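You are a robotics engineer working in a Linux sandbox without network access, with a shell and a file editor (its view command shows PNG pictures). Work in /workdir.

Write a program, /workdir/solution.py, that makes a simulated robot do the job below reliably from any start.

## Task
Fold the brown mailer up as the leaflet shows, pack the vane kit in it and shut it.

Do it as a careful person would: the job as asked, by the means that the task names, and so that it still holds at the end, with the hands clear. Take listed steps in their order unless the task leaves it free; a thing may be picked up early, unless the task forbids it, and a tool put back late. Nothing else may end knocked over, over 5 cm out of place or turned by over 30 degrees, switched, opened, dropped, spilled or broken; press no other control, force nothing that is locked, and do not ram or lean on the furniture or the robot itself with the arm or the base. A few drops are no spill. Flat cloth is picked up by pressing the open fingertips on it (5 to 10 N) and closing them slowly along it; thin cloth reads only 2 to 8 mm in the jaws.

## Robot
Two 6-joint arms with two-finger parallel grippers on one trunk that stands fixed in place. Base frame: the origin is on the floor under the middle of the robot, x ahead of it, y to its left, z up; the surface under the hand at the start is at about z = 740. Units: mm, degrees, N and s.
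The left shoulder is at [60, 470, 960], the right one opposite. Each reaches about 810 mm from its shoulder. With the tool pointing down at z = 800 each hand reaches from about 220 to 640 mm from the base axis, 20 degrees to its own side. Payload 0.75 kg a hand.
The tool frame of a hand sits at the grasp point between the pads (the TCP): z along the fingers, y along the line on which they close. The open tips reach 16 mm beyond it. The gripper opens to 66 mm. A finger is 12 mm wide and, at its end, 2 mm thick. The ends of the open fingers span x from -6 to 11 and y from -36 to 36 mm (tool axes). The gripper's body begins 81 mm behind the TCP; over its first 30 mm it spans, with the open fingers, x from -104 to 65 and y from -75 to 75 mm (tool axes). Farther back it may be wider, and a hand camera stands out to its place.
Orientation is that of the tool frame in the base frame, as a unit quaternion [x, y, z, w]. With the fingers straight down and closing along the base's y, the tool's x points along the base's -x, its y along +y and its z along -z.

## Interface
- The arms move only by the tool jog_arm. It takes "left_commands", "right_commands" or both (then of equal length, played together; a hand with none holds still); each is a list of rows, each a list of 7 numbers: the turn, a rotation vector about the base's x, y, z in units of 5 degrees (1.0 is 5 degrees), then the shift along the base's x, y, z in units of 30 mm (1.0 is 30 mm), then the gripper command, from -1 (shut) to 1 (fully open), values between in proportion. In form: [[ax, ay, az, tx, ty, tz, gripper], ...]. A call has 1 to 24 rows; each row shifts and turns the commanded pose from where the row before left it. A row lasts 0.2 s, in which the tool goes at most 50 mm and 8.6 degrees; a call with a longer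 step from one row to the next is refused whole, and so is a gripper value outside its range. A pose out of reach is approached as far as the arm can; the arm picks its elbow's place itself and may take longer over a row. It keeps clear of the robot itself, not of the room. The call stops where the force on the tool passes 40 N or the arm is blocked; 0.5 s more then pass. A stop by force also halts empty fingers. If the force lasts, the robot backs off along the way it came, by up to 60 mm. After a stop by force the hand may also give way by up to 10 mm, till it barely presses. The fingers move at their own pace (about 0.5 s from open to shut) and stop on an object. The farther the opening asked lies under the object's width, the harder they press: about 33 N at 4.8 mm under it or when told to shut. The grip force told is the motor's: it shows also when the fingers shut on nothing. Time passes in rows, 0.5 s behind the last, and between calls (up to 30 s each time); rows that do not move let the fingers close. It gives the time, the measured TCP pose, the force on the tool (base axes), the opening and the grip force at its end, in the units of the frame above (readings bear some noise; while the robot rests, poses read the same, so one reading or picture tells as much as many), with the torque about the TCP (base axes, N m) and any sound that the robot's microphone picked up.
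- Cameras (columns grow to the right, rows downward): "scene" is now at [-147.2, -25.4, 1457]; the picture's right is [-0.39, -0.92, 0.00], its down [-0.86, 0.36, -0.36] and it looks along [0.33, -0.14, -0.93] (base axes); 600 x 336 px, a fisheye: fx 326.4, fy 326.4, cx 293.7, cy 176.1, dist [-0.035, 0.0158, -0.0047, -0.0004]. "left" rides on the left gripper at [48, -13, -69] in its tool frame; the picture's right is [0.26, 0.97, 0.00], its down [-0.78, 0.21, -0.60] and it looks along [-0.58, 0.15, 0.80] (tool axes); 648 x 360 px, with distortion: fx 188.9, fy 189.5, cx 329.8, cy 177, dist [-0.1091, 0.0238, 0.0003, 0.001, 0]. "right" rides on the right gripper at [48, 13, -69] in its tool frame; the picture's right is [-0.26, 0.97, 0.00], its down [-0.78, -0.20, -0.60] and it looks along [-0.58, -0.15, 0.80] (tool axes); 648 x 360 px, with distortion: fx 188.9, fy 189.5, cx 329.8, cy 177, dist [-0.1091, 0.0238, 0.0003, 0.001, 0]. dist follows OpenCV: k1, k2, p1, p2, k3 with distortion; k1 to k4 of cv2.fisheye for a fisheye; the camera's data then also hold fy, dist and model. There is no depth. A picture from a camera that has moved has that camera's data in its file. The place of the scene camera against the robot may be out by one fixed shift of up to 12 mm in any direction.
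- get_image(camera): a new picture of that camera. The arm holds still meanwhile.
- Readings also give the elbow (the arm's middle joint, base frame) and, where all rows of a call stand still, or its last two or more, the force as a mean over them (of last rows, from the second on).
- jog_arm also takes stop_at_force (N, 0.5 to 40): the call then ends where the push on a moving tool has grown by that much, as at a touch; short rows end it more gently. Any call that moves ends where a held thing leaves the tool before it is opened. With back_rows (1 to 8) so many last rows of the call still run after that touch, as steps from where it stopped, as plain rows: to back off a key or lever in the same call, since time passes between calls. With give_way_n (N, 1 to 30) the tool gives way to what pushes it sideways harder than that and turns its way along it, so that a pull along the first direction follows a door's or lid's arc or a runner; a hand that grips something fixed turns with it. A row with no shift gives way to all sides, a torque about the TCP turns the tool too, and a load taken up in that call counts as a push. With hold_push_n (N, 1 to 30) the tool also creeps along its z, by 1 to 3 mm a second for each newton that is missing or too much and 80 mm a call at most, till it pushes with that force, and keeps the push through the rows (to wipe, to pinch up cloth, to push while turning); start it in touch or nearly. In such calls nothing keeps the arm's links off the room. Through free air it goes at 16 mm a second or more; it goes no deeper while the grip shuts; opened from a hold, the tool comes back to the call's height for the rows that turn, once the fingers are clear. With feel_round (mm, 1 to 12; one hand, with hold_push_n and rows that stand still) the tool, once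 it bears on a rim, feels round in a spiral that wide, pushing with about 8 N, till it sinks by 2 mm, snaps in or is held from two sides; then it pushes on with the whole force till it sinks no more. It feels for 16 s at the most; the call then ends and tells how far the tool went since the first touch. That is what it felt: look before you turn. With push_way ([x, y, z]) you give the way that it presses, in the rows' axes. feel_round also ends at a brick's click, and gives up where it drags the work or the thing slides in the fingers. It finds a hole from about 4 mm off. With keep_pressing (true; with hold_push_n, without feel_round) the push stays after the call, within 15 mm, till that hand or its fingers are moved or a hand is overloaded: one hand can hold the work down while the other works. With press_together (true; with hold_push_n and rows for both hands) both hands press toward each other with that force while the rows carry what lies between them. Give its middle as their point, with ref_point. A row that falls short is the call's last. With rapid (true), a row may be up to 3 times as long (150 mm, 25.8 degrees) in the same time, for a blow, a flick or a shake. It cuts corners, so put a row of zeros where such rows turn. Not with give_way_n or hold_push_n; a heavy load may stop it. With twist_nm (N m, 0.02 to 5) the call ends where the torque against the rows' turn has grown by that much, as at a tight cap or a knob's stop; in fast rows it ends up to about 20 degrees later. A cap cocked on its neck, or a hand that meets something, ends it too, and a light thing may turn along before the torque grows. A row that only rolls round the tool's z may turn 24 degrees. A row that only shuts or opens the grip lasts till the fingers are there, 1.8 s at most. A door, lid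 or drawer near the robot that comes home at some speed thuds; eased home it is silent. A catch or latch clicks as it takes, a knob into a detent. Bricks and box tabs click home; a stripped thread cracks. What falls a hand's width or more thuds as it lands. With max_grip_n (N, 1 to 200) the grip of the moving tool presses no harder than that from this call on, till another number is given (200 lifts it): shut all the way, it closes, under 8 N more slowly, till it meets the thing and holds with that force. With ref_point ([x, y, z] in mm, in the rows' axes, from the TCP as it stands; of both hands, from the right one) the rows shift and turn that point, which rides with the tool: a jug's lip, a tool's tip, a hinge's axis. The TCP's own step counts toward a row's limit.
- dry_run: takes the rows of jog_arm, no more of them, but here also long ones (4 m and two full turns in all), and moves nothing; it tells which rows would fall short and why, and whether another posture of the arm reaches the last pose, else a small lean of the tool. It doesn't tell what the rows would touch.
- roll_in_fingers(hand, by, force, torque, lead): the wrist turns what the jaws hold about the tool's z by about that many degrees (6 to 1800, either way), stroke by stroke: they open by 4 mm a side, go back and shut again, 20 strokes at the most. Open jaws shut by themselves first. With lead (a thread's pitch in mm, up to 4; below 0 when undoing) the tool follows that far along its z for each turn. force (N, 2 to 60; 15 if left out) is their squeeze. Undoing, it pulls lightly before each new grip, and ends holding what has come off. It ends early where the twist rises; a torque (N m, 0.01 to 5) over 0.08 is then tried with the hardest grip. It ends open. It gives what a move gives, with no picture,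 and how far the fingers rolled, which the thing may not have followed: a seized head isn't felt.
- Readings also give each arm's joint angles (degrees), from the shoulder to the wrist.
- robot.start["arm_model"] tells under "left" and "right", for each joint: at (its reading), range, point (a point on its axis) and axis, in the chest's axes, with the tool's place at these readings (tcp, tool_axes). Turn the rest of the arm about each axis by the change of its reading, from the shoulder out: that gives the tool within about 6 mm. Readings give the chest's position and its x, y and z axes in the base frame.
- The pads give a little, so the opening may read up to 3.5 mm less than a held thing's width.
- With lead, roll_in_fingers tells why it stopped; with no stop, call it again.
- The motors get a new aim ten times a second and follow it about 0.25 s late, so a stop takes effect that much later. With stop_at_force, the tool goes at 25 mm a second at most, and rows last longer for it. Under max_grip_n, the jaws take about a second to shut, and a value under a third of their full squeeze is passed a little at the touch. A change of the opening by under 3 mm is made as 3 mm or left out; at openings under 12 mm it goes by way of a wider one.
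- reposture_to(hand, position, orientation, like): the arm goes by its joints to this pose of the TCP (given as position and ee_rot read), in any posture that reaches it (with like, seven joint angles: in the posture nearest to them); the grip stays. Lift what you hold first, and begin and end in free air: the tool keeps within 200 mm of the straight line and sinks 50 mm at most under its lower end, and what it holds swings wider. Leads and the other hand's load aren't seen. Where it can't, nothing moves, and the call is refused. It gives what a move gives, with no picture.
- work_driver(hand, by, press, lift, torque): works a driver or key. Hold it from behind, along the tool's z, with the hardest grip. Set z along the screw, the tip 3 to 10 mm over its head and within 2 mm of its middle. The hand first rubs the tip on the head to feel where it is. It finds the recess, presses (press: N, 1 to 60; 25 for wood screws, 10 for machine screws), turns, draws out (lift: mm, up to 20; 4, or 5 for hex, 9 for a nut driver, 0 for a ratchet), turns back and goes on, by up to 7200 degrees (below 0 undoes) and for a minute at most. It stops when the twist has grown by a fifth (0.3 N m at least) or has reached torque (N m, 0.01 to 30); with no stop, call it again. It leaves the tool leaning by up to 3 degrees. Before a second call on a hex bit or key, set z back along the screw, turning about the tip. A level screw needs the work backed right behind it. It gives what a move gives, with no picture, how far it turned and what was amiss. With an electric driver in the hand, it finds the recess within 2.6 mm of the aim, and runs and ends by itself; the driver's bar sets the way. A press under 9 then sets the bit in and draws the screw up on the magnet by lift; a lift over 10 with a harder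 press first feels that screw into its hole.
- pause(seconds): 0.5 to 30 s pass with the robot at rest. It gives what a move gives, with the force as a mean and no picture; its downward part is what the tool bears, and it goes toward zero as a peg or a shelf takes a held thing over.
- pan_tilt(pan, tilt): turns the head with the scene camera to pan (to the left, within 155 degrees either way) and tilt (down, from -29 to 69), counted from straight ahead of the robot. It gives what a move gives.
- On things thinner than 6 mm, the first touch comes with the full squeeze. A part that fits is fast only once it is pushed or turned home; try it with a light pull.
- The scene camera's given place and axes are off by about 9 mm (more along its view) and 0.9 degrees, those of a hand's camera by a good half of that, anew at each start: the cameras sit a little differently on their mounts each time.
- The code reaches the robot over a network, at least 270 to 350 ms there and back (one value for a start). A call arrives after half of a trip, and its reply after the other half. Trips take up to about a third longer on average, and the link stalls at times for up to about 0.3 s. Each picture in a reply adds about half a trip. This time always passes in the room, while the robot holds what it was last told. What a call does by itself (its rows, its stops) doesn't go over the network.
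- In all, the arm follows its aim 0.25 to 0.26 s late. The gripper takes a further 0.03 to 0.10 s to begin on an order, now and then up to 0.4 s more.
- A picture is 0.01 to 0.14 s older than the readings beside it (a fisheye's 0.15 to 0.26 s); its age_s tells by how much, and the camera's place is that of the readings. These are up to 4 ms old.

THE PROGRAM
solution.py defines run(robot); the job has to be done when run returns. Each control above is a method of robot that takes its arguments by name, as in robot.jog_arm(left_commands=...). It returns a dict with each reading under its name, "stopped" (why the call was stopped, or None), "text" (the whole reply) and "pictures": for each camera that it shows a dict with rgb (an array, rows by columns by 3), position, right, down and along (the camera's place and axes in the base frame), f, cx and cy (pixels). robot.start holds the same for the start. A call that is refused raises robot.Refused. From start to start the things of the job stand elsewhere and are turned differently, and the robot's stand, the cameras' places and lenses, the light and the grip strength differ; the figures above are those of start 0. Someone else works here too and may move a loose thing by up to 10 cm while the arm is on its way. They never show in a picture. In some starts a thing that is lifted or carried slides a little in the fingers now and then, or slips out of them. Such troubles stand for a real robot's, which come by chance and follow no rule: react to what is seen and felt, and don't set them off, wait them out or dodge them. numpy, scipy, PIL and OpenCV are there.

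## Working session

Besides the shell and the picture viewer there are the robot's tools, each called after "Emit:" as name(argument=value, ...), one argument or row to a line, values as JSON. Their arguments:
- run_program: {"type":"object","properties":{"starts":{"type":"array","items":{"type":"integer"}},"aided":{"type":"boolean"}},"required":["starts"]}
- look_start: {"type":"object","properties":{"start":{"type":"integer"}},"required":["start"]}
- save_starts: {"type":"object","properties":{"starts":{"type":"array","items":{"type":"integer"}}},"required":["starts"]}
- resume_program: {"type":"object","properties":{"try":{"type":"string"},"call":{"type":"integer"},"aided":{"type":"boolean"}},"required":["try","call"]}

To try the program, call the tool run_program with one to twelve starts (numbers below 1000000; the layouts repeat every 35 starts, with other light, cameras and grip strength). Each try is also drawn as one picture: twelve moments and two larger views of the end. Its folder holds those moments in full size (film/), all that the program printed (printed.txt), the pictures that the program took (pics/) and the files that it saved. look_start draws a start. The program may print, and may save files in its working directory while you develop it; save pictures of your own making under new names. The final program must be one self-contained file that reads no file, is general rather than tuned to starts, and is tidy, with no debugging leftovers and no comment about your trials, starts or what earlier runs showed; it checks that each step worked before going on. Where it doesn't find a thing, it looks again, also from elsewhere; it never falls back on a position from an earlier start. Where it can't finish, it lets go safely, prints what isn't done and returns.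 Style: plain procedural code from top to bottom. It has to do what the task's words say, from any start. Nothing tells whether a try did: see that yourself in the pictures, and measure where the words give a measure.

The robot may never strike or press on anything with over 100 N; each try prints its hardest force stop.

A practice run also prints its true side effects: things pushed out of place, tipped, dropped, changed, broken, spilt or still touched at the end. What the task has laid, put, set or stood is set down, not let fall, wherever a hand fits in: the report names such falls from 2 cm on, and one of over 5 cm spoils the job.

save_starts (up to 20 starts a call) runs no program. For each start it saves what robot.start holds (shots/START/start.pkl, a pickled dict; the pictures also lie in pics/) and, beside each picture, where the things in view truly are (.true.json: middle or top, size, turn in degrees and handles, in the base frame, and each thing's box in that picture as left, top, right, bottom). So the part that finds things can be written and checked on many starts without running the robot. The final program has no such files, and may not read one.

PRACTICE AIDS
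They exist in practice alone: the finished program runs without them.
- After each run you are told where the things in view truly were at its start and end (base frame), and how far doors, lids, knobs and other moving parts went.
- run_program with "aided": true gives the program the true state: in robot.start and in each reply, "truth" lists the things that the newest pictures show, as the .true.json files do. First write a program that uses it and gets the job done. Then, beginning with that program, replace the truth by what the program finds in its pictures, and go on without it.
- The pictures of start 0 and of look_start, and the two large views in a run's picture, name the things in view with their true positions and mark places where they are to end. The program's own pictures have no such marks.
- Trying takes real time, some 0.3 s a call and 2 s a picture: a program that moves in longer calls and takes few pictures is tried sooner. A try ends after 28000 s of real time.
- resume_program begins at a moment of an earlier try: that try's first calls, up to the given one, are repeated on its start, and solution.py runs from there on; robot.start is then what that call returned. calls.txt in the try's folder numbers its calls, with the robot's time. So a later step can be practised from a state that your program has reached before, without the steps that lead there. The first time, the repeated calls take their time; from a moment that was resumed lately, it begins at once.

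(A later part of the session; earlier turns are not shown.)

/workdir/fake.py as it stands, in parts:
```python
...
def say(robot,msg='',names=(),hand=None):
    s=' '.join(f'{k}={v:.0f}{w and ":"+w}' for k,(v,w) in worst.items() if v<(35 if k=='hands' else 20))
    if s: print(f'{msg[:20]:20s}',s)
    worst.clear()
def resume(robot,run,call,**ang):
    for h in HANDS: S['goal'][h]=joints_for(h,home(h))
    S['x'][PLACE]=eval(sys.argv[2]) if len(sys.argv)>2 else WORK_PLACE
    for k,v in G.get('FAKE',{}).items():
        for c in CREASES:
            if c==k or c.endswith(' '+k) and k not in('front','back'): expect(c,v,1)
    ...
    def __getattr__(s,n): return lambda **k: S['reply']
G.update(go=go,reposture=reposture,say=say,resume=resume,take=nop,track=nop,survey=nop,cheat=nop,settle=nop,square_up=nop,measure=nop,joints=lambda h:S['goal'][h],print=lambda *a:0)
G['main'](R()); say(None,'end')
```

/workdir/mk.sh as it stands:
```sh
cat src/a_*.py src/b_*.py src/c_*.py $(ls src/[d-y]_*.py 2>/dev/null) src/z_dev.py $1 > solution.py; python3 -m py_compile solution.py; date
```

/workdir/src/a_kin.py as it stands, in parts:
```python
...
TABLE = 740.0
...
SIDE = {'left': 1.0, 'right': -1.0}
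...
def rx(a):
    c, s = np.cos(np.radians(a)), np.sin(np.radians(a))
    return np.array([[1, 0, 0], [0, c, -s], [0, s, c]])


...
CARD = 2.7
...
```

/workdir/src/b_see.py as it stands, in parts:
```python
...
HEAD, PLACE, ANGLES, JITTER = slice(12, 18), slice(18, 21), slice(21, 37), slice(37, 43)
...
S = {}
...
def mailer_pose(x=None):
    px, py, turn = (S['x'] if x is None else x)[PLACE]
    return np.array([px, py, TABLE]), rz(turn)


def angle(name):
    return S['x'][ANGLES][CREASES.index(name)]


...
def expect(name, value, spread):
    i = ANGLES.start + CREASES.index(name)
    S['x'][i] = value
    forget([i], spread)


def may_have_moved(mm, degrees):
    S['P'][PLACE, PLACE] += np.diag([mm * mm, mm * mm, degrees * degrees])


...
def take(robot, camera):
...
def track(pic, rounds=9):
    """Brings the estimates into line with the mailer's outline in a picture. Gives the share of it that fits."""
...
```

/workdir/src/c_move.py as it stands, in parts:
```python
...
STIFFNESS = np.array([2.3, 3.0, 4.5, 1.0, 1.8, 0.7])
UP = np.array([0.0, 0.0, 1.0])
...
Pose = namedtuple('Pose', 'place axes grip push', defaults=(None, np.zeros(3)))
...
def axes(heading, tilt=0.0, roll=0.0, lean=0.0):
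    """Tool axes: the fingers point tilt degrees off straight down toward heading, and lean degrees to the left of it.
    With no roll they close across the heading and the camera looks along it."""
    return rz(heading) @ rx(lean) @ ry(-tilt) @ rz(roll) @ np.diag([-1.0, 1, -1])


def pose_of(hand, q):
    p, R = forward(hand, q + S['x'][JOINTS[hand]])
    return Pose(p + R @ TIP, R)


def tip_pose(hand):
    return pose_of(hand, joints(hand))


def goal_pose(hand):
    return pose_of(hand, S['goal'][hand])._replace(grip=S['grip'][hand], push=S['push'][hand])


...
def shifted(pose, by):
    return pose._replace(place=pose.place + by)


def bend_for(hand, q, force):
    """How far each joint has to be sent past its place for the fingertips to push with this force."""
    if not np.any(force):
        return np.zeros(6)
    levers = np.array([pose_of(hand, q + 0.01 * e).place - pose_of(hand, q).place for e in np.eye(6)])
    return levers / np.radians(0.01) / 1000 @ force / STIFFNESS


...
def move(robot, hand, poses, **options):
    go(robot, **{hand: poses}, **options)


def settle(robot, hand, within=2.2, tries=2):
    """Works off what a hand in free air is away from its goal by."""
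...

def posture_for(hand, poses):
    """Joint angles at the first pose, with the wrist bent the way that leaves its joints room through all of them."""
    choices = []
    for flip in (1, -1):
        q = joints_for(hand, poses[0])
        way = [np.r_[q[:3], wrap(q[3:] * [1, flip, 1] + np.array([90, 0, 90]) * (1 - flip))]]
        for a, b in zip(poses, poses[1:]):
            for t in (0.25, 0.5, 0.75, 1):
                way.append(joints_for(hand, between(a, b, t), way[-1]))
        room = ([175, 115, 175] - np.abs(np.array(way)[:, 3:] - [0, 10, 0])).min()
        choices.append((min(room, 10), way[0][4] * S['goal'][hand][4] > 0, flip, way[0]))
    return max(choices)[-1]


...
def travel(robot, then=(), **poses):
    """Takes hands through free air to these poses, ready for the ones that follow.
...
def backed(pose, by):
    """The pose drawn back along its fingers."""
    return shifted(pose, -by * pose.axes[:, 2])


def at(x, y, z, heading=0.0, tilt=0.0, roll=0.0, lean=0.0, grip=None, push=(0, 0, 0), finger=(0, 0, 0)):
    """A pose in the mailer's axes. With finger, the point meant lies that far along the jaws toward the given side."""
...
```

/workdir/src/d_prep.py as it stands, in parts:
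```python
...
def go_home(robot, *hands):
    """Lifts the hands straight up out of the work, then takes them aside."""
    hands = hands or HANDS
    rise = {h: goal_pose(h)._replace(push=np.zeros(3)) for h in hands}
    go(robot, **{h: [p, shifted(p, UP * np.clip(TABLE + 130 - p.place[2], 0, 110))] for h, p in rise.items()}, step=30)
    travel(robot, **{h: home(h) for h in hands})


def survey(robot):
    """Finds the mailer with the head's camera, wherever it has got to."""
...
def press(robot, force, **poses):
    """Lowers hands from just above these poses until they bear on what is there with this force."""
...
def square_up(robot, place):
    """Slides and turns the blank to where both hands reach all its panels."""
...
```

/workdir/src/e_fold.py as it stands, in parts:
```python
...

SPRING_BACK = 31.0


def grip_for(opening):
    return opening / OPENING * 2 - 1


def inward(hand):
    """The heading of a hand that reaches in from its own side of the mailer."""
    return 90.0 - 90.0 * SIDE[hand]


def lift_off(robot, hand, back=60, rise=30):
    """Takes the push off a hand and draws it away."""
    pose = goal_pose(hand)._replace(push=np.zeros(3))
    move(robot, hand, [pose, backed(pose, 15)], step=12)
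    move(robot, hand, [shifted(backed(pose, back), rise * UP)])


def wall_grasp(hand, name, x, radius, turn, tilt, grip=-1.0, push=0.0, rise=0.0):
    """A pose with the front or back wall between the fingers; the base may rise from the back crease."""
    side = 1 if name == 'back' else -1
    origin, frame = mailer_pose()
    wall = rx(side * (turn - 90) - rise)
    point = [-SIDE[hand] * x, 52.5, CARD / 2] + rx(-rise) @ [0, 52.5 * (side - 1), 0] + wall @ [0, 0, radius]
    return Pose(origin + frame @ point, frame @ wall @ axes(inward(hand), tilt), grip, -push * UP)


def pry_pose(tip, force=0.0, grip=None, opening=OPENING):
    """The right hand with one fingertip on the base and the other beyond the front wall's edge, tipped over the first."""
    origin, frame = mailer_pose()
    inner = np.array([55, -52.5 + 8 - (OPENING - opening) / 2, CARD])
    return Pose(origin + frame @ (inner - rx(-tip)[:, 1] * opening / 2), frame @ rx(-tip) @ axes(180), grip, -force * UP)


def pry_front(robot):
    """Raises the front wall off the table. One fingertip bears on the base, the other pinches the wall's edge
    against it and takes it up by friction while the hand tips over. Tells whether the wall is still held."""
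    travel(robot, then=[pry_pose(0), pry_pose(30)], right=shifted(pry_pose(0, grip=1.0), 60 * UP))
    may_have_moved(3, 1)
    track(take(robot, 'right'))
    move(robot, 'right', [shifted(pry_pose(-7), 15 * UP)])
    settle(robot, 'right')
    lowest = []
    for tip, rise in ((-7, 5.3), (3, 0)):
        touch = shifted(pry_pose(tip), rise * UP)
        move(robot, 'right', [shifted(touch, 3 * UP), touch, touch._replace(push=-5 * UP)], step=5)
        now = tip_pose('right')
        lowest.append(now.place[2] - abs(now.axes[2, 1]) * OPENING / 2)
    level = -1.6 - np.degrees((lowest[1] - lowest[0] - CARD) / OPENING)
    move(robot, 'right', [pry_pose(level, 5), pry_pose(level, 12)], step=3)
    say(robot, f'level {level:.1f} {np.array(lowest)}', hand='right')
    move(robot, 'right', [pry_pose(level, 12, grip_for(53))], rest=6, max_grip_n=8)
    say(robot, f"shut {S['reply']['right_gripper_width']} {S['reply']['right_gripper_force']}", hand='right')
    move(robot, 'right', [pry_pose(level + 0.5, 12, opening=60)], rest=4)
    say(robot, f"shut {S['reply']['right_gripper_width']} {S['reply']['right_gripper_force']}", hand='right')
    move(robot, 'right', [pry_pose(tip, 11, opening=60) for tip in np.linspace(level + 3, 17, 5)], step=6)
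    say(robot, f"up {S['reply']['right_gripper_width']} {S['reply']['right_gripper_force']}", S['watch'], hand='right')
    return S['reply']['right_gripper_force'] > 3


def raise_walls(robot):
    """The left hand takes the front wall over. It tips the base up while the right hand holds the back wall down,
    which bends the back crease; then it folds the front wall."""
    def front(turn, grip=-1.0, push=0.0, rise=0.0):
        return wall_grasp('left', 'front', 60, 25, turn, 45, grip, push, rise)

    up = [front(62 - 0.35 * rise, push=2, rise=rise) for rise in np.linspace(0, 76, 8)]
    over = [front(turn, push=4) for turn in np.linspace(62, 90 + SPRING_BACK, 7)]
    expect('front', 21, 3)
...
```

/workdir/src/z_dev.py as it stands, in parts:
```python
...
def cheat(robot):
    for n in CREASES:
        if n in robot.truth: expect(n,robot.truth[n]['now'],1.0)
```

View /workdir/runs/041_start9/film.png

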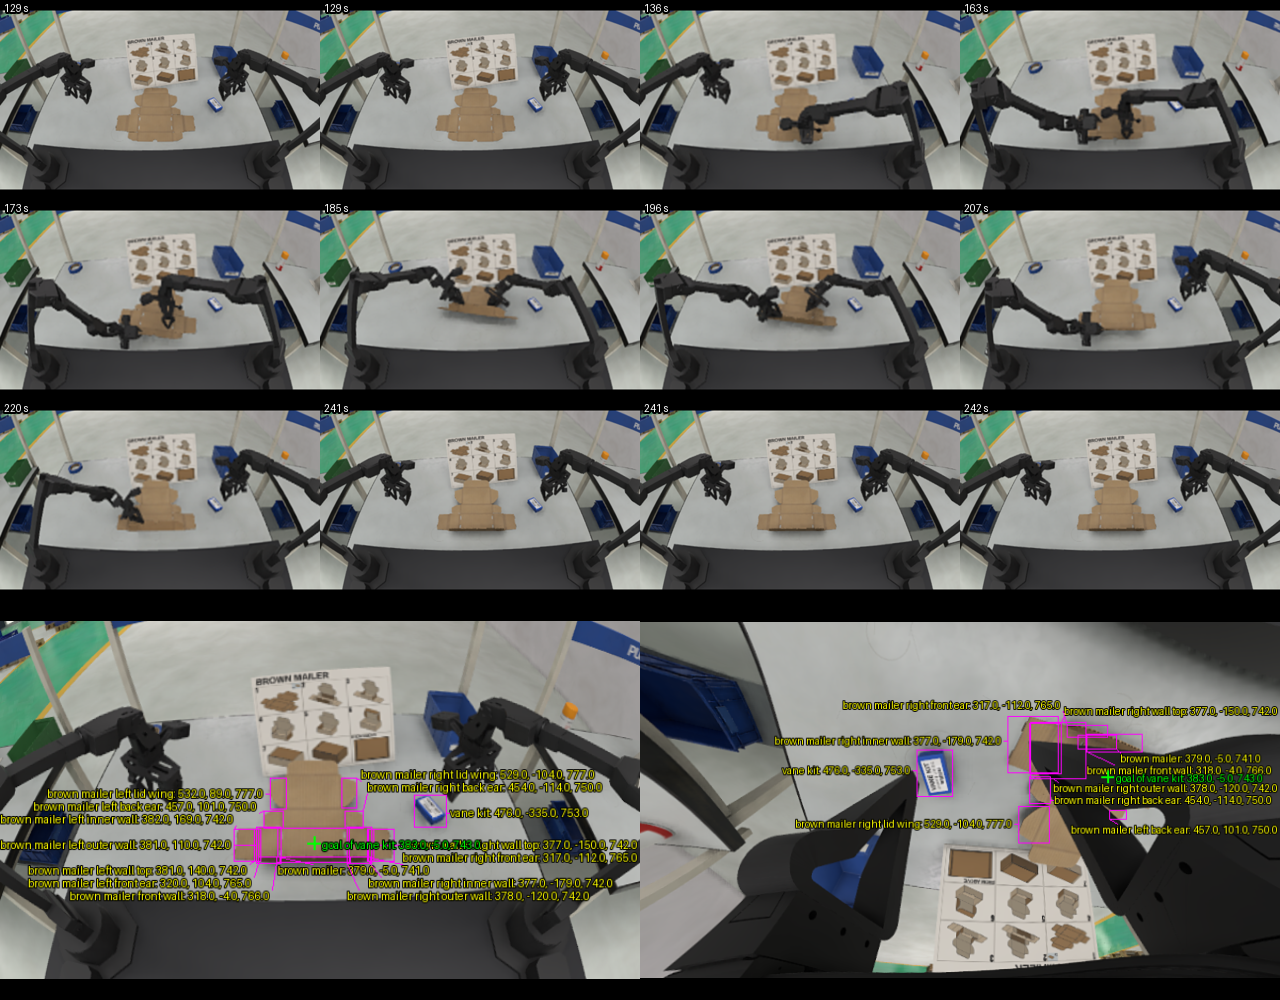

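```bash
cd /workdir && python3 - <<'E'
s=open('src/e_fold.py').read()
a=s.index("def wall_grasp"); b=s.index("def pry_pose")
s=s[:a]+'''def wall_pose(hand, name, turn, radius=40.0, lag=0.0, opening=CARD, touch=-4.0, push=0.0, rise=0.0, x=78.0, tilt=47.0):
    """A hand astride the front or back wall, with its fingertips at this radius from the crease. The hand may lag
    behind the wall's turn; its outer finger then meets the wall touch mm up from its tip. The base may rise from the back."""
    side = 1 if name == 'back' else -1
    origin, frame = mailer_pose()
    wall, plane = [rx(side * (t - 90) - rise) for t in (turn, turn - lag)]
    crease = [-SIDE[hand] * x, 52.5, CARD / 2] + rx(-rise) @ [0, 52.5 * (side - 1), 0]
    point = crease + wall @ [0, side * CARD / 2, radius + touch] + plane @ [0, -side * opening / 2, -touch]
    grip = grip_for(opening) if opening > 12 else -1.0
    return Pose(origin + frame @ point, frame @ plane @ axes(inward(hand), tilt), grip, -push * UP)


'''+s[b:]
a=s.index("def raise_walls")
s=s[:a]+'''def take_over_front(robot):
    """The left hand takes the front wall from the right one and turns it up."""
    def front(turn, opening, gap=0.0, push=0.0):
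        pose = wall_pose('left', 'front', turn, lag=turn - 62, opening=opening, touch=13, push=push, x=60)
        return shifted(pose, -gap * mailer_pose()[1][:, 1])

    expect('front', 22, 3)
    travel(robot, then=tipping() + overbending('left', 'front', 145, 40, 60), left=shifted(front(22, 60, 9), 45 * UP))
    move(robot, 'left', [front(22, 60, 9), front(22, 28, 8)], step=12)
    settle(robot, 'left')
    say(robot, 'round', S['watch'], hand='left')
    move(robot, 'left', [front(22, 11)], rest=3, step=6)
    say(robot, f"shut {S['reply']['left_gripper_width']}", S['watch'], hand='left')
    move(robot, 'right', [pry_pose(17, 3, 1.0, 64)], rest=3, max_grip_n=200)
    lift_off(robot, 'right', 60, 20)
    say(robot, 'off', S['watch'], hand='right')
    move(robot, 'left', [front(t, CARD + (62 - t) / 5, push=4) for t in (32, 42, 52, 62)], step=6)
    say(robot, f"shut {S['reply']['left_gripper_width']}", S['watch'], hand='left')
    expect('front', 62, 3)


def tipping():
    return [wall_pose('left', 'front', 62 - 0.35 * rise, push=2, rise=rise, x=60) for rise in np.linspace(0, 82, 8)]


def tip_base(robot):
    """The left hand tips the base up while the right hand holds the back wall down, which bends the back crease."""
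    holder = at(55, 70, CARD + 2, 180, 35, -90, 30, grip=-1.0)
    travel(robot, then=[holder], right=shifted(holder, 60 * UP))
    press(robot, 18, right=holder)
    say(robot, 'held', S['watch'], hand='right')
    S['lying'] = 'back'
    expect('back', 82, 3)
    move(robot, 'left', tipping(), step=12)
    S['reply'] = robot.pause(seconds=8)
    say(robot, 'up', S['watch'], hand='left')
    move(robot, 'left', tipping()[:3:-1], step=15)
    lift_off(robot, 'right', 30, 30)
    go_home(robot, 'right')
    S['lying'] = 'base'
    expect('back', 42, 6)
    move(robot, 'left', tipping()[3::-1], step=15)
    say(robot, 'down', S['watch'], hand='left')


def overbending(hand, name, degrees, radius, x):
    """The hand turns a wall in its jaws till it leans over the base; then its outer fingertip presses it on down."""
    way = [wall_pose(hand, name, turn, radius, push=push, x=x) for turn, push in ((75, 5), (90, 6), (105, 8), (122, 11))]
    for t in (0.05, 0.35, 0.7, 1.0):
        way.append(wall_pose(hand, name, 124 + (degrees - 124) * t, radius, (degrees - 110) * t, 14 + 28 * t, push=12, x=x))
    return way


def overbend(robot, hand, name, degrees, x):
    """Bends the wall that is in the jaws far past upright and keeps it there, so that it stays upright afterwards."""
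    move(robot, hand, overbending(hand, name, degrees, 40, x)[:2], step=10)
    say(robot, f"upright {S['reply'][hand + '_gripper_width']}", S['watch'], hand=hand)
    origin, frame = mailer_pose()
    radius = tip_pose(hand).place[2] - TABLE - CARD / 2
    S['x'][PLACE][:2] += frame[:2, 1] * (frame[:, 1] @ (tip_pose(hand).place - goal_pose(hand).place))
    way = overbending(hand, name, degrees, radius, x)
    for p in way[2:]:
        move(robot, hand, [p], step=6)
        say(robot, f"{S['reply'][hand + '_gripper_width']}", S['watch'], hand=hand)
    for _ in range(3):
        insist(robot, hand, UP, 1)
        say(robot, f"insist {S['push'][hand]}", S['watch'], hand=hand)
    S['reply'] = robot.pause(seconds=8)
    say(robot, 'held', S['watch'], hand=hand)
    expect(name, 0.7 * (degrees - 20), 5)
    move(robot, hand, [way[-2]._replace(push=-6 * UP)] + [wall_pose(hand, name, t, radius, lag, 34, x=x) for t, lag in ((110, 15), (90, 0), (72, -16))], step=10)
    say(robot, 'open', S['watch'], hand=hand)
    lift_off(robot, hand, 50, 20)
    may_have_moved(6, 3)


def grasp_wall(robot, hand, name, x):
    first = np.clip(angle(name), 52, 90)
    astride = wall_pose(hand, name, first, x=x)._replace(grip=grip_for(44))
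    travel(robot, then=overbending(hand, name, 145, 40, x), **{hand: backed(astride, 80)})
    may_have_moved(2, 1)
    print(track(take(robot, hand)))
    astride = wall_pose(hand, name, min(first, angle(name)), lag=min(angle(name) - first, 0), touch=8, x=x)
    move(robot, hand, [backed(astride, 60)._replace(grip=grip_for(44)), astride._replace(grip=grip_for(44))], step=15)
    settle(robot, hand)
    say(robot, 'round', S['watch'], hand=hand)
    move(robot, hand, [astride], rest=3)
    say(robot, f"shut {S['reply'][hand + '_gripper_width']}", S['watch'], hand=hand)
    move(robot, hand, [wall_pose(hand, name, max(first, 60), push=4, x=x)], step=8)
'''
s=s.replace("SPRING_BACK = 31.0\n\n\n","")
open('src/e_fold.py','w').write(s)
s=open('src/c_move.py').read()
s=s.replace('''def bend_for(hand, q, force):
    """How far each joint has to be sent past its place for the fingertips to push with this force."""
    if not np.any(force):
        return np.zeros(6)
    levers = np.array([pose_of(hand, q + 0.01 * e).place - pose_of(hand, q).place for e in np.eye(6)])
    return levers / np.radians(0.01) / 1000 @ force / STIFFNESS
''','''def levers(hand, q):
    """How far the fingertips go, in mm, for a degree of each joint."""
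    return np.array([pose_of(hand, q + 0.01 * e).place - pose_of(hand, q).place for e in np.eye(6)]) / 0.01


def bend_for(hand, q, force):
    """How far each joint has to be sent past its place for the fingertips to push with this force."""
    return np.degrees(levers(hand, q)) / 1000 @ force / STIFFNESS if np.any(force) else np.zeros(6)
''')
s=s.replace('''def posture_for(''','''def insist(robot, hand, way=None, tries=3, within=1.5, most=25.0):
    """Changes the push of a hand that bears on something till it is at its goal, along one way or altogether."""
    for _ in range(tries):
        goal, q = goal_pose(hand), S['goal'][hand]
        short = goal.place - tip_pose(hand).place
        give = np.array([levers(hand, q).T @ bend_for(hand, q, e) for e in np.eye(3)])
        short = short if way is None else way * (way @ short)
        if np.linalg.norm(short) < within:
            return
        push = goal.push + 0.9 * np.linalg.solve(give, short)
        move(robot, hand, [goal._replace(push=push * min(1, most / np.linalg.norm(push)))], step=5)


def posture_for(''')
open('src/c_move.py','w').write(s)
E
cat > e14.py <<'E'
WIDTH=0
def look(robot,names):
    go_home(robot); take(robot,'scene'); cheat(robot); survey(robot); say(robot,f"{S['x'][PLACE]} "+' '.join(f'{angle(n):.0f}' for n in names),names)
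def main(robot):
    resume(robot,"041_start9",86); W=S['watch']=['front','back']
    take_over_front(robot)
    tip_base(robot)
    overbend(robot,'left','front',145,60)
    look(robot,['front','back','lid'])
    if angle('back')<25: return
    S['watch']=['back','right back ear','right wing']
    grasp_wall(robot,'right','back',78); overbend(robot,'right','back',145,78)
    look(robot,['front','back','lid'])
E
sed -i 's/cheat=nop,settle=nop/cheat=nop,insist=nop,settle=nop/' fake.py
python3 fake.py e14.py "[371,1,-92]"; sh mk.sh e14.py
```

```text
   reposture left [-31.  -6. 111.  21. -29.  25.]
round                l.chest=-17:rail l.table=14:cam
shut 0.0             l.chest=-17:rail l.table=10:cam
shut 0.0             l.chest=-14:rail l.table=17:cam
up                   l.chest=3:rail
down                 l.chest=3:rail r.box=6:cam/right outer
upright 0.0          l.chest=19:rail
   reposture left [-31.  -6. 111.   0.  75.  -1.]
   reposture right [  31.   -6.  111. -122.  -80.  105.]
round                r.table=18:rail r.box=10:rail/right wing
shut 0.0             r.table=18:rail r.box=10:rail/right wing
upright 0.0          r.box=13:rail/right wing
open                 r.box=8:rail/right wing
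   reposture right [ 31.  -6. 111.   0.  75.   1.]
[371.   1. -92.] 88  r.box=8:rail/right wing
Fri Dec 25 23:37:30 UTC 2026
```

```bash
cd /workdir && cat > e15.py <<'E'
def main(robot):
    resume(robot,"041_start9",77)
    for dz in (45,15):
      for H in (62,):
        p=wall_pose('left','front',22,lag=22-H,opening=28,touch=13,x=60)
        print(p.place)
        travel(robot, then=tipping(), left=shifted(p,[40,0,dz]))
        r=robot.dry_run(left_commands=[[0,0,0,-1/6,0,0,-0.2]]*20); print(r['text'][:700])
E
sh mk.sh e15.py
```

```text
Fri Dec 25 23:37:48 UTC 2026
```

Emit:
resume_program(
  try="033_start9",
  call=77,
)

```text
start 9: the program ran to its end; ended at 139 s after 5 calls; force stops 0; side effects: none; picture: runs/042_start9/film.png
truly, at the start (base frame, mm): brown mailer middle [349.0, 27.0, 741.0], turned -67.0 degrees; vane kit middle [481.0, -197.0, 753.0], turned -141.0 degrees; brown mailer inside top [352.0, 29.0, 743.0], turned -67.0 degrees; brown mailer right front ear middle [319.0, -102.0, 741.0], turned to -0.0 degrees (shut 90.0, open 0.0); brown mailer left outer wall middle [304.0, 133.0, 741.0], turned to -0.0 degrees (shut 90.0, open 0.0); brown mailer left wall top middle [292.0, 160.0, 741.0], turned to 0.0 degrees (shut 90.0, open 0.0); brown mailer left back ear middle [378.0, 156.0, 741.0], turned to 0.0 degrees (shut 90.0, open 0.0); brown mailer left inner wall middle [281.0, 187.0, 741.0], turned to 0.0 degrees (shut 90.0, open 0.0); brown mailer right wall top middle [405.0, -106.0, 741.0], turned to 0.0 degrees (shut 90.0, open 0.0); brown mailer right inner wall middle [416.0, -133.0, 741.0], turned to 0.0 degrees (shut 90.0, open 0.0); brown mailer right outer wall middle [393.0, -79.0, 741.0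], turned to -0.0 degrees (shut 90.0, open 0.0); brown mailer left front ear middle [235.0, 96.0, 741.0], turned to -0.0 degrees (shut 90.0, open 0.0); brown mailer back wall middle [422.0, 58.0, 741.0], turned to -0.0 degrees (shut 90.0, open 0.0); brown mailer front wall middle [276.0, -4.0, 741.0], turned to 0.0 degrees (shut 90.0, open 0.0); brown mailer left lid wing middle [456.0, 177.0, 741.0], turned to 0.0 degrees (shut 90.0, open 0.0); brown mailer right back ear middle [462.0, -42.0, 741.0], turned to 0.0 degrees (shut 90.0, open 0.0)
truly, at the end (base frame, mm): brown mailer middle [372.0, 1.0, 742.0], turned -92.0 degrees; vane kit middle [476.0, -335.0, 753.0], turned -155.0 degrees; brown mailer inside top [376.0, 1.0, 743.0], turned -92.0 degrees; brown mailer left front ear middle [297.0, 110.0, 742.0], turned to 0.0 degrees (shut 90.0, open 0.0); brown mailer left outer wall middle [375.0, 116.0, 742.0], turned to 0.0 degrees (shut 90.0, open 0.0); brown mailer front wall middle [293.0, 3.0, 742.0], turned to 0.1 degrees (shut 90.0, open 0.0); brown mailer left wall top middle [376.0, 146.0, 742.0], turned to -0.1 degrees (shut 90.0, open 0.0); brown mailer left inner wall middle [376.0, 175.0, 742.0], turned to 0.1 degrees (shut 90.0, open 0.0); brown mailer left back ear middle [452.0, 106.0, 742.0], turned to 0.0 degrees (shut 90.0, open 0.0); brown mailer back wall middle [451.0, -1.0, 741.0], turned to 0.0 degrees (shut 90.0, open 0.0); brown mailer right front ear middle [291.0, -105.0, 742.0], turned to 0.0 degrees (shut 90.0, open 0.0); brown mailer right outer wall middle [369.0, -114.0, 742.0], turned to 0.0 degrees (shut 90.0, open 0.0); brown mailer left lid wing middle [531.0, 93.0, 742.0], turned to 0.0 degrees (shut 90.0, open 0.0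); brown mailer lid middle [528.0, -3.0, 742.0], turned to 0.1 degrees (shut 90.0, open 0.0); brown mailer right back ear middle [447.0, -109.0, 742.0], turned to 0.0 degrees (shut 90.0, open 0.0); brown mailer right wall top middle [368.0, -144.0, 742.0], turned to -0.1 degrees (shut 90.0, open 0.0)
truly, parts that move: brown mailer right front ear turns from 90 (shut) to 0 (open) degrees: -0 at the start, -0 to -0 on the way, 0 at the end; brown mailer left outer wall turns from 90 (shut) to 0 (open) degrees: -0 at the start, -0 to -0 on the way, 0 at the end; brown mailer left wall top turns from 90 (shut) to 0 (open) degrees: 0 at the start, -0.1 to 0 on the way, -0.1 at the end; brown mailer left back ear turns from 90 (shut) to 0 (open) degrees: 0 at the start, 0 to 0 on the way, 0 at the end; brown mailer left inner wall turns from 90 (shut) to 0 (open) degrees: 0 at the start, 0 to 0.1 on the way, 0.1 at the end; brown mailer right wall top turns from 90 (shut) to 0 (open) degrees: 0 at the start, -0.1 to 0 on the way, -0.1 at the end; brown mailer right inner wall turns from 90 (shut) to 0 (open) degrees: 0 at the start, 0 to 0.1 on the way, 0.1 at the end; brown mailer right outer wall turns from 90 (shut) to 0 (open) degrees: -0 at the start, -0 to -0 on the way, 0 at the end
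[290.6  63.6 755. ]
left hand would fall short: row 12, 13, 14, 15, 16, 17, 18, 19, 20 (row 12: the arm would meet the robot's body; short by 4.0 mm and 0.0 degrees; no clear posture reaches the last pose from here; it does with the tool turned by [13.0, 20.0, -18.0] degrees about the base axes)
[290.6  63.6 755. ]
left hand would fall short: row 11, 12, 13, 14, 15, 16, 17, 18, 19, 20 (row 11: the arm would meet the robot's body; short by 5.0 mm and 0.0 degrees; no clear posture reaches the last pose from here)
```

```bash
cd /workdir && sed -i 's/front(22, 60, 9), 45/front(22, 60, 8), 45/; s/\[front(22, 60, 9), front(22, 28, 8)\]/[front(22, 60, 8), front(22, 32, 5)]/' src/e_fold.py && sh mk.sh e14.py
```

```text
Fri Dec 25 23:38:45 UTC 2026
```

Emit:
resume_program(
  try="041_start9",
  call=86,
  aided=true,
)

```text
start 9: the program ran to its end; ended at 167 s after 4 calls; force stops 0; side effects: vk box is still touched; vk box front is still touched; picture: runs/043_start9/film.png
truly, at the start (base frame, mm): brown mailer middle [349.0, 27.0, 741.0], turned -67.0 degrees; vane kit middle [481.0, -197.0, 753.0], turned -141.0 degrees; brown mailer inside top [352.0, 29.0, 743.0], turned -67.0 degrees; brown mailer right front ear middle [319.0, -102.0, 741.0], turned to -0.0 degrees (shut 90.0, open 0.0); brown mailer left outer wall middle [304.0, 133.0, 741.0], turned to -0.0 degrees (shut 90.0, open 0.0); brown mailer left wall top middle [292.0, 160.0, 741.0], turned to 0.0 degrees (shut 90.0, open 0.0); brown mailer left back ear middle [378.0, 156.0, 741.0], turned to 0.0 degrees (shut 90.0, open 0.0); brown mailer left inner wall middle [281.0, 187.0, 741.0], turned to 0.0 degrees (shut 90.0, open 0.0); brown mailer right wall top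 middle [405.0, -106.0, 741.0], turned to 0.0 degrees (shut 90.0, open 0.0); brown mailer right inner wall middle [416.0, -133.0, 741.0], turned to 0.0 degrees (shut 90.0, open 0.0); brown mailer right outer wall middle [393.0, -79.0, 741.0], turned to -0.0 degrees (shut 90.0, open 0.0); brown mailer left front ear middle [235.0, 96.0, 741.0], turned to -0.0 degrees (shut 90.0, open 0.0); brown mailer back wall middle [422.0, 58.0, 741.0], turned to -0.0 degrees (shut 90.0, open 0.0); brown mailer front wall middle [276.0, -4.0, 741.0], turned to 0.0 degrees (shut 90.0, open 0.0); brown mailer left lid wing middle [456.0, 177.0, 741.0], turned to 0.0 degrees (shut 90.0, open 0.0); brown mailer right back ear middle [462.0, -42.0, 741.0], turned to 0.0 degrees (shut 90.0, open 0.0)
truly, at the end (base frame, mm): brown mailer middle [371.0, 0.0, 741.0], turned -92.0 degrees; vane kit middle [476.0, -335.0, 753.0], turned -155.0 degrees; brown mailer inside top [375.0, 0.0, 743.0], turned -92.0 degrees; brown mailer left front ear middle [298.0, 110.0, 751.0], turned to 0.0 degrees (shut 90.0, open 0.0); brown mailer front wall middle [294.0, 2.0, 752.0], turned to 22.8 degrees (shut 90.0, open 0.0); brown mailer right front ear middle [292.0, -105.0, 751.0], turned to 0.0 degrees (shut 90.0, open 0.0); brown mailer right outer wall middle [368.0, -115.0, 742.0], turned to 0.2 degrees (shut 90.0, open 0.0); brown mailer left outer wall middle [374.0, 115.0, 742.0], turned to 0.1 degrees (shut 90.0, open 0.0); brown mailer right wall top middle [367.0, -144.0, 742.0], turned to -0.1 degrees (shut 90.0, open 0.0); brown mailer left wall top middle [375.0, 145.0, 742.0], turned to -0.1 degrees (shut 90.0, open 0.0); brown mailer left inner wall middle [375.0, 174.0, 742.0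], turned to 0.1 degrees (shut 90.0, open 0.0); brown mailer right inner wall middle [366.0, -174.0, 742.0], turned to 0.1 degrees (shut 90.0, open 0.0); brown mailer back wall middle [450.0, -2.0, 742.0], turned to -0.0 degrees (shut 90.0, open 0.0); brown mailer right back ear middle [445.0, -109.0, 742.0], turned to 0.0 degrees (shut 90.0, open 0.0); brown mailer left back ear middle [451.0, 106.0, 742.0], turned to 0.0 degrees (shut 90.0, open 0.0); brown mailer right lid wing middle [525.0, -100.0, 742.0], turned to 0.0 degrees (shut 90.0, open 0.0)
truly, parts that move: brown mailer right front ear turns from 90 (shut) to 0 (open) degrees: -0 at the start, -0 to -0 on the way, 0 at the end; brown mailer left outer wall turns from 90 (shut) to 0 (open) degrees: -0 at the start, -0 to 0.1 on the way, 0.1 at the end; brown mailer left wall top turns from 90 (shut) to 0 (open) degrees: 0 at the start, -0.1 to 0 on the way, -0.1 at the end; brown mailer left back ear turns from 90 (shut) to 0 (open) degrees: 0 at the start, 0 to 0 on the way, 0 at the end; brown mailer left inner wall turns from 90 (shut) to 0 (open) degrees: 0 at the start, 0 to 0.1 on the way, 0.1 at the end; brown mailer right wall top turns from 90 (shut) to 0 (open) degrees: 0 at the start, -0.1 to 0 on the way, -0.1 at the end; brown mailer right inner wall turns from 90 (shut) to 0 (open) degrees: 0 at the start, 0 to 0.1 on the way, 0.1 at the end; brown mailer right outer wall turns from 90 (shut) to 0 (open) degrees: -0 at the start, -0 to 0.2 on the way, 0.2 at the end
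[89] round front=22 back=-0 M371,0,-92,0 tip[-60.  -86.8  16.3] lag[-0.   0.2  0.3] F[1.8, -0.9, 2.6]
TROUBLE left hand out of reach, approached as far as the arm can: row 2 (row 2: the arm would meet the robot's body; short by 3.0 mm and 0.0 degrees)
```

```bash
cd /workdir && sed -i 's/front(22, 60, 8), 45/front(22, 60, 9), 45/; s/\[front(22, 60, 8), front(22, 32, 5)\]/[front(22, 60, 9), front(22, 30, 6)]/' src/e_fold.py && sed -i 's/^WORK_PLACE = .*/FIRST_PLACE = np.array([382.0, 0.0, -103.0])\nWORK_PLACE = np.array([378.0, 0.0, -90.0])/' src/d_prep.py && python3 - <<'E'
s=open('/workdir/e14.py').read()
s=s.replace("""resume(robot,"041_start9",86); W=S['watch']=['front','back']""","""resume(robot,"033_start9",77); W=S['watch']=['front','back']
    square_up(robot,FIRST_PLACE)
    if not pry_front(robot) and robot.n: return""")
open('/workdir/e14.py','w').write(s)
E
python3 fake.py e14.py "[382,0,-103]"; sh mk.sh e14.py
```

```text
   reposture left [-31.  -6. 111.  55. -33.   8.]
round                l.table=14:cam hands=13:tip/d405
shut 0.0             l.table=10:cam
shut 0.0             l.table=17:cam
down                 r.box=6:cam/right outer
   reposture left [-31.  -6. 111.   0.  75.  -1.]
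   reposture right [  31.   -6.  111. -115.  -69.  100.]
round                r.table=18:rail r.box=10:rail/right wing
shut 0.0             r.table=18:rail r.box=10:rail/right wing
upright 0.0          r.box=13:rail/right wing
open                 r.box=8:rail/right wing
   reposture right [ 31.  -6. 111.   0.  75.   1.]
[ 382.    0. -103.]  r.box=8:rail/right wing
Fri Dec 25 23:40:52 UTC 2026
```

Emit:
resume_program(
  try="033_start9",
  call=77,
  aided=true,
)

```text
start 9: the program ran to its end; ended at 175 s after 20 calls; force stops 0; side effects: vk box is still touched; picture: runs/044_start9/film.png
truly, at the start (base frame, mm): brown mailer middle [349.0, 27.0, 741.0], turned -67.0 degrees; vane kit middle [481.0, -197.0, 753.0], turned -141.0 degrees; brown mailer inside top [352.0, 29.0, 743.0], turned -67.0 degrees; brown mailer right front ear middle [319.0, -102.0, 741.0], turned to -0.0 degrees (shut 90.0, open 0.0); brown mailer left outer wall middle [304.0, 133.0, 741.0], turned to -0.0 degrees (shut 90.0, open 0.0); brown mailer left wall top middle [292.0, 160.0, 741.0], turned to 0.0 degrees (shut 90.0, open 0.0); brown mailer left back ear middle [378.0, 156.0, 741.0], turned to 0.0 degrees (shut 90.0, open 0.0); brown mailer left inner wall middle [281.0, 187.0, 741.0], turned to 0.0 degrees (shut 90.0, open 0.0); brown mailer right wall top middle [405.0, -106.0, 741.0], turned to 0.0 degrees (shut 90.0, open 0.0); brown mailer right inner wall middle [416.0, -133.0, 741.0], turned to 0.0 degrees (shut 90.0, open 0.0); brown mailer right outer wall middle [393.0, -79.0, 741.0], turned to -0.0 degrees (shut 90.0, open 0.0); brown mailer left front ear middle [235.0, 96.0, 741.0], turned to -0.0 degrees (shut 90.0, open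 0.0); brown mailer back wall middle [422.0, 58.0, 741.0], turned to -0.0 degrees (shut 90.0, open 0.0); brown mailer front wall middle [276.0, -4.0, 741.0], turned to 0.0 degrees (shut 90.0, open 0.0); brown mailer left lid wing middle [456.0, 177.0, 741.0], turned to 0.0 degrees (shut 90.0, open 0.0); brown mailer right back ear middle [462.0, -42.0, 741.0], turned to 0.0 degrees (shut 90.0, open 0.0)
truly, at the end (base frame, mm): brown mailer middle [375.0, 1.0, 741.0], turned -100.0 degrees; vane kit middle [476.0, -335.0, 753.0], turned -155.0 degrees; brown mailer inside top [379.0, 1.0, 743.0], turned -100.0 degrees; brown mailer front wall middle [297.0, 15.0, 743.0], turned to 3.0 degrees (shut 90.0, open 0.0); brown mailer right front ear middle [280.0, -92.0, 743.0], turned to 0.0 degrees (shut 90.0, open 0.0); brown mailer right outer wall middle [355.0, -112.0, 742.0], turned to 0.1 degrees (shut 90.0, open 0.0); brown mailer right wall top middle [350.0, -141.0, 742.0], turned to -0.1 degrees (shut 90.0, open 0.0); brown mailer right inner wall middle [345.0, -170.0, 742.0], turned to 0.1 degrees (shut 90.0, open 0.0); brown mailer right back ear middle [433.0, -118.0, 742.0], turned to 0.0 degrees (shut 90.0, open 0.0); brown mailer back wall middle [453.0, -12.0, 742.0], turned to -0.0 degrees (shut 90.0, open 0.0); brown mailer left front ear middle [316.0, 121.0, 743.0], turned to 0.0 degrees (shut 90.0, open 0.0); brown mailer left outer wall middle [394.0, 115.0, 742.0], turned to 0.1 degrees (shut 90.0, open 0.0); brown mailer left wall top middle [399.0, 144.0, 742.0], turned to -0.1 degrees (shut 90.0, open 0.0); brown mailer left back ear middle [469.0, 95.0, 742.0], turned to 0.0 degrees (shut 90.0, open 0.0); brown mailer right lid wing middle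 [514.0, -120.0, 742.0], turned to 0.0 degrees (shut 90.0, open 0.0); brown mailer lid middle [529.0, -25.0, 742.0], turned to -0.0 degrees (shut 90.0, open 0.0)
truly, parts that move: brown mailer right front ear turns from 90 (shut) to 0 (open) degrees: -0 at the start, -0 to -0 on the way, 0 at the end; brown mailer left outer wall turns from 90 (shut) to 0 (open) degrees: -0 at the start, -0 to 0.1 on the way, 0.1 at the end; brown mailer left wall top turns from 90 (shut) to 0 (open) degrees: 0 at the start, -0.1 to 0 on the way, -0.1 at the end; brown mailer left back ear turns from 90 (shut) to 0 (open) degrees: 0 at the start, 0 to 0 on the way, 0 at the end; brown mailer left inner wall turns from 90 (shut) to 0 (open) degrees: 0 at the start, 0 to 0.2 on the way, 0.1 at the end; brown mailer right wall top turns from 90 (shut) to 0 (open) degrees: 0 at the start, -0.1 to 0 on the way, -0.1 at the end; brown mailer right inner wall turns from 90 (shut) to 0 (open) degrees: 0 at the start, 0 to 0.2 on the way, 0.1 at the end; brown mailer right outer wall turns from 90 (shut) to 0 (open) degrees: -0 at the start, -0 to 0.1 on the way, 0.1 at the end
[78] off [ 10.2  -0.8 -11. ]  M372,1,-92,0
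[88] off [ 5.8 -0.3 -2.9]  M376,0,-100,0
[94] level -1.4 [741.  743.5]  M376,2,-100,0 tip[ 54.6 -77.6   2.5] lag[-0.4 -0.1  0.6] F[2.2, 3.4, 14.0]
[95] shut 60.9 7.7  M375,2,-100,0 tip[ 55.1 -76.5   2.6] lag[0.1 1.  0.8] F[2.1, 1.6, 7.9]
[96] shut 59.1 7.4  M375,1,-100,0 tip[ 55.5 -77.1   3.2] lag[0.5 0.4 1. ] F[-1.2, -1.1, 10.5]
[97] up 52.8 0.2 front=3 back=-0 M375,1,-100,0 tip[ 55.1 -73.   11.8] lag[0.1 3.2 0.3] F[-0.3, -2.9, 17.9]
```

```bash
cd /workdir && python3 - <<'E'
s=open('src/e_fold.py').read()
s=s.replace("def pry_front(robot):","def pry_front(robot, deeper=0.0):")
s=s.replace("level = -1.6 - np.degrees","level = -2.1 - deeper - np.degrees")
s=s.replace("pry_pose(level, 12","pry_pose(level, 15").replace("pry_pose(level + 0.5, 12, opening=60)","pry_pose(level + 0.5, 15, opening=61)").replace("pry_pose(tip, 11, opening=60)","pry_pose(tip, 13, opening=60)")
s=s.replace("left=shifted(front(22, 60, 9), 45 * UP))","left=backed(front(22, 60, 9), 55))")
open('src/e_fold.py','w').write(s)
s=open('e14.py').read()
s=s.replace("""resume(robot,"033_start9",77); W=S['watch']=['front','back']
    square_up(robot,FIRST_PLACE)
    if not pry_front(robot) and robot.n: return""","""resume(robot,"044_start9",88); W=S['watch']=['front','back']
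    for attempt in range(3):
        if pry_front(robot,0.3*attempt) or not robot.n: break
        move(robot, 'right', [pry_pose(17, 0, 1.0, 64)], rest=2, max_grip_n=200); lift_off(robot,'right',40,10)
    else: return""")
open('e14.py','w').write(s)
E
python3 fake.py e14.py "[376,0,-100]" | head -4; sh mk.sh e14.py
```

```text
level -2.1 [740. 743 r.chest=18:rail
   reposture left [-31.  -6. 111.  44. -38.  19.]
round                l.chest=12:rail l.table=14:cam
shut 0.0             l.chest=9:rail l.table=10:cam
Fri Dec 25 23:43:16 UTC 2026
```

Emit:
resume_program(
  try="044_start9",
  call=88,
  aided=true,
)

```text
start 9: the program ran to its end; ended at 292 s after 60 calls; force stops 0; side effects: none; picture: runs/045_start9/film.png
truly, at the start (base frame, mm): brown mailer middle [349.0, 27.0, 741.0], turned -67.0 degrees; vane kit middle [481.0, -197.0, 753.0], turned -141.0 degrees; brown mailer inside top [352.0, 29.0, 743.0], turned -67.0 degrees; brown mailer right front ear middle [319.0, -102.0, 741.0], turned to -0.0 degrees (shut 90.0, open 0.0); brown mailer left outer wall middle [304.0, 133.0, 741.0], turned to -0.0 degrees (shut 90.0, open 0.0); brown mailer left wall top middle [292.0, 160.0, 741.0], turned to 0.0 degrees (shut 90.0, open 0.0); brown mailer left back ear middle [378.0, 156.0, 741.0], turned to 0.0 degrees (shut 90.0, open 0.0); brown mailer left inner wall middle [281.0, 187.0, 741.0], turned to 0.0 degrees (shut 90.0, open 0.0); brown mailer right wall top middle [405.0, -106.0, 741.0], turned to 0.0 degrees (shut 90.0, open 0.0); brown mailer right inner wall middle [416.0, -133.0, 741.0], turned to 0.0 degrees (shut 90.0, open 0.0); brown mailer right outer wall middle [393.0, -79.0, 741.0], turned to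 -0.0 degrees (shut 90.0, open 0.0); brown mailer left front ear middle [235.0, 96.0, 741.0], turned to -0.0 degrees (shut 90.0, open 0.0); brown mailer back wall middle [422.0, 58.0, 741.0], turned to -0.0 degrees (shut 90.0, open 0.0); brown mailer front wall middle [276.0, -4.0, 741.0], turned to 0.0 degrees (shut 90.0, open 0.0); brown mailer left lid wing middle [456.0, 177.0, 741.0], turned to 0.0 degrees (shut 90.0, open 0.0); brown mailer right back ear middle [462.0, -42.0, 741.0], turned to 0.0 degrees (shut 90.0, open 0.0)
truly, at the end (base frame, mm): brown mailer middle [400.0, -8.0, 742.0], turned -108.0 degrees; vane kit middle [476.0, -335.0, 753.0], turned -155.0 degrees; brown mailer inside top [404.0, -9.0, 743.0], turned -108.0 degrees; brown mailer right inner wall middle [347.0, -174.0, 742.0], turned to 0.1 degrees (shut 90.0, open 0.0); brown mailer left front ear middle [370.0, 115.0, 763.0], turned to 0.0 degrees (shut 90.0, open 0.0); brown mailer right wall top middle [356.0, -146.0, 742.0], turned to -0.1 degrees (shut 90.0, open 0.0); brown mailer left inner wall middle [453.0, 158.0, 742.0], turned to 0.1 degrees (shut 90.0, open 0.0); brown mailer right outer wall middle [365.0, -118.0, 742.0], turned to 0.2 degrees (shut 90.0, open 0.0); brown mailer right back ear middle [440.0, -134.0, 749.0], turned to 0.3 degrees (shut 90.0, open 0.0); brown mailer right front ear middle [305.0, -91.0, 763.0], turned to 0.1 degrees (shut 90.0, open 0.0); brown mailer left wall top middle [444.0, 130.0, 742.0], turned to -0.1 degrees (shut 90.0, open 0.0); brown mailer right lid wing middle [516.0, -146.0, 773.0], turned to 0.3 degrees (shut 90.0, open 0.0); brown mailer left outer wall middle [435.0, 102.0, 742.0], turned to 0.2 degrees (shut 90.0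, open 0.0); brown mailer front wall middle [337.0, 12.0, 764.0], turned to 57.6 degrees (shut 90.0, open 0.0); brown mailer left back ear middle [506.0, 71.0, 749.0], turned to 0.0 degrees (shut 90.0, open 0.0); brown mailer back wall middle [474.0, -32.0, 750.0], turned to 18.1 degrees (shut 90.0, open 0.0)
truly, parts that move: brown mailer right front ear turns from 90 (shut) to 0 (open) degrees: -0 at the start, -0 to 0.1 on the way, 0.1 at the end; brown mailer left outer wall turns from 90 (shut) to 0 (open) degrees: -0 at the start, -0 to 0.7 on the way, 0.2 at the end; brown mailer left wall top turns from 90 (shut) to 0 (open) degrees: 0 at the start, -0.1 to 0 on the way, -0.1 at the end; brown mailer left back ear turns from 90 (shut) to 0 (open) degrees: 0 at the start, 0 to 0 on the way, 0 at the end; brown mailer left inner wall turns from 90 (shut) to 0 (open) degrees: 0 at the start, 0 to 0.2 on the way, 0.1 at the end; brown mailer right wall top turns from 90 (shut) to 0 (open) degrees: 0 at the start, -0.1 to 0 on the way, -0.1 at the end; brown mailer right inner wall turns from 90 (shut) to 0 (open) degrees: 0 at the start, 0 to 0.2 on the way, 0.1 at the end; brown mailer right outer wall turns from 90 (shut) to 0 (open) degrees: -0 at the start, -0 to 2.5 on the way, 0.2 at the end
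 M376,2,-100,0 tip[ 55.  -77.7   2.2] lag[-0.  -0.3  1. ] F[3.4, 5.1, 13.6]
[107] shut 57.0 7.8  M373,2,-100,0 tip[ 55.4 -80.    2.2] lag[ 0.4 -2.5  1. ] F[0.7, 4.4, 11.0]
[108] shut 57.0 7.8  M372,2,-100,0 tip[ 55.5 -79.9   2.4] lag[ 0.5 -2.4  0.8] F[-1.0, 0.7, 9.3]
[109] up 56.3 5.4 front=21 back=-0 M373,2,-100,0 tip[ 55.  -78.1  12.3] lag[-0.  -1.9  0.8] F[-3.5, -4.9, 21.0]
[112] round front=22 back=0 M375,1,-101,0 tip[-59.7 -87.9  15.3] lag[ 0.3  0.9 -0.2] F[1.5, -0.6, 2.2]
[113] shut 15.4 front=21 back=0 M374,1,-101,0 tip[-59.1 -88.2  16. ] lag[0.9 3.  5. ] F[-0.4, 3.6, 8.7]
[116] off front=23 back=0 M376,1,-100,0 tip[ 54.9 -58.2  86.9] lag[-0.1  0.4 -2.6] F[-0.1, 0.8, -2.7]
[117] shut 2.4 front=59 back=0 M374,1,-100,0 tip[-57.8 -74.5  36.4] lag[ 2.2 -3.2 -0.3] F[-2.3, 0.9, 1.1]
[120] held front=60 back=0 M376,2,-100,0 tip[54.7 72.1  7.4] lag[-0.3  2.1  2.7] F[-7.5, -8.1, 18.0]
[122] up front=38 back=79 M420,-5,-100,79 tip[-62.   53.5 139.2] lag[-2.  -1.5 -2.3] F[-4.6, 5.7, 6.2]
[128] down front=60 back=4 M376,1,-100,0 tip[-59.6 -71.1  36.3] lag[ 0.4  0.2 -0.4] F[0.9, -1.6, 4.4]
[129] upright 2.4 front=88 back=16 M377,0,-99,0 tip[-58.7 -54.1  40.5] lag[ 1.3 -1.6 -0.9] F[-3.6, 1.4, 12.1]
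[130] 2.4 front=104 back=16 M377,0,-99,0 tip[-59.  -42.1  39.6] lag[1.  0.3 0.4] F[-2.8, 3.6, 14.7]
[131] 2.4 front=123 back=16 M377,0,-99,0 tip[-59.5 -30.1  34.7] lag[0.5 1.6 0.2] F[0.1, 0.2, 18.2]
[132] 15.0 front=106 back=17 M386,-2,-105,0 tip[-64.4 -34.2  14.6] lag[ -4.4  -9.4 -15.4] F[-6.5, 6.0, 11.2]
[133] 22.0 front=94 back=18 M395,-6,-106,0 tip[-62.6 -26.8  15.9] lag[ -2.6  -8.9 -10.4] F[-0.8, -1.0, 9.8]
[134] 32.5 front=91 back=18 M397,-8,-107,0 tip[-60.  -17.3  17.2] lag[ 0.  -7.3 -5.1] F[-1.4, 0.4, 12.6]
[135] 41.3 front=90 back=18 M398,-8,-107,0 tip[-58.7 -10.3  17.5] lag[ 1.3 -6.8 -1.7] F[-1.2, 1.1, 15.1]
[136] insist [ -0.7   1.1 -10.6] front=90 back=18 M398,-8,-107,0 tip[-58.5  -9.9  17.4] lag[ 1.5 -6.5 -1.7] F[-2.8, 1.0, 13.5]
[137] insist [-1.4  2.2 -9.1] front=89 back=18 M398,-8,-107,0 tip[-58.6 -10.1  17.4] lag[ 1.4 -6.7 -1.7] F[-2.0, -2.0, 12.3]
[138] insist [-2.2  3.4 -7.6] front=89 back=18 M398,-8,-107,0 tip[-58.5 -10.2  17.4] lag[ 1.5 -6.8 -1.7] F[-1.4, -2.5, 10.2]
[139] held front=89 back=18 M398,-8,-107,0 tip[-58.7 -10.3  17.7] lag[ 1.3 -6.9 -1.5] F[0.0, -3.3, 7.7]
[140] open front=59 back=18 M400,-8,-108,0 tip[-60.6 -48.6  36.4] lag[-0.6 -0.8 -2.5] F[3.8, -1.5, -2.2]
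[148] [ 395.6   -7.  -108.2] 58 18 -1 front=58 back=18 lid=-1 M400,-8,-108,0
```

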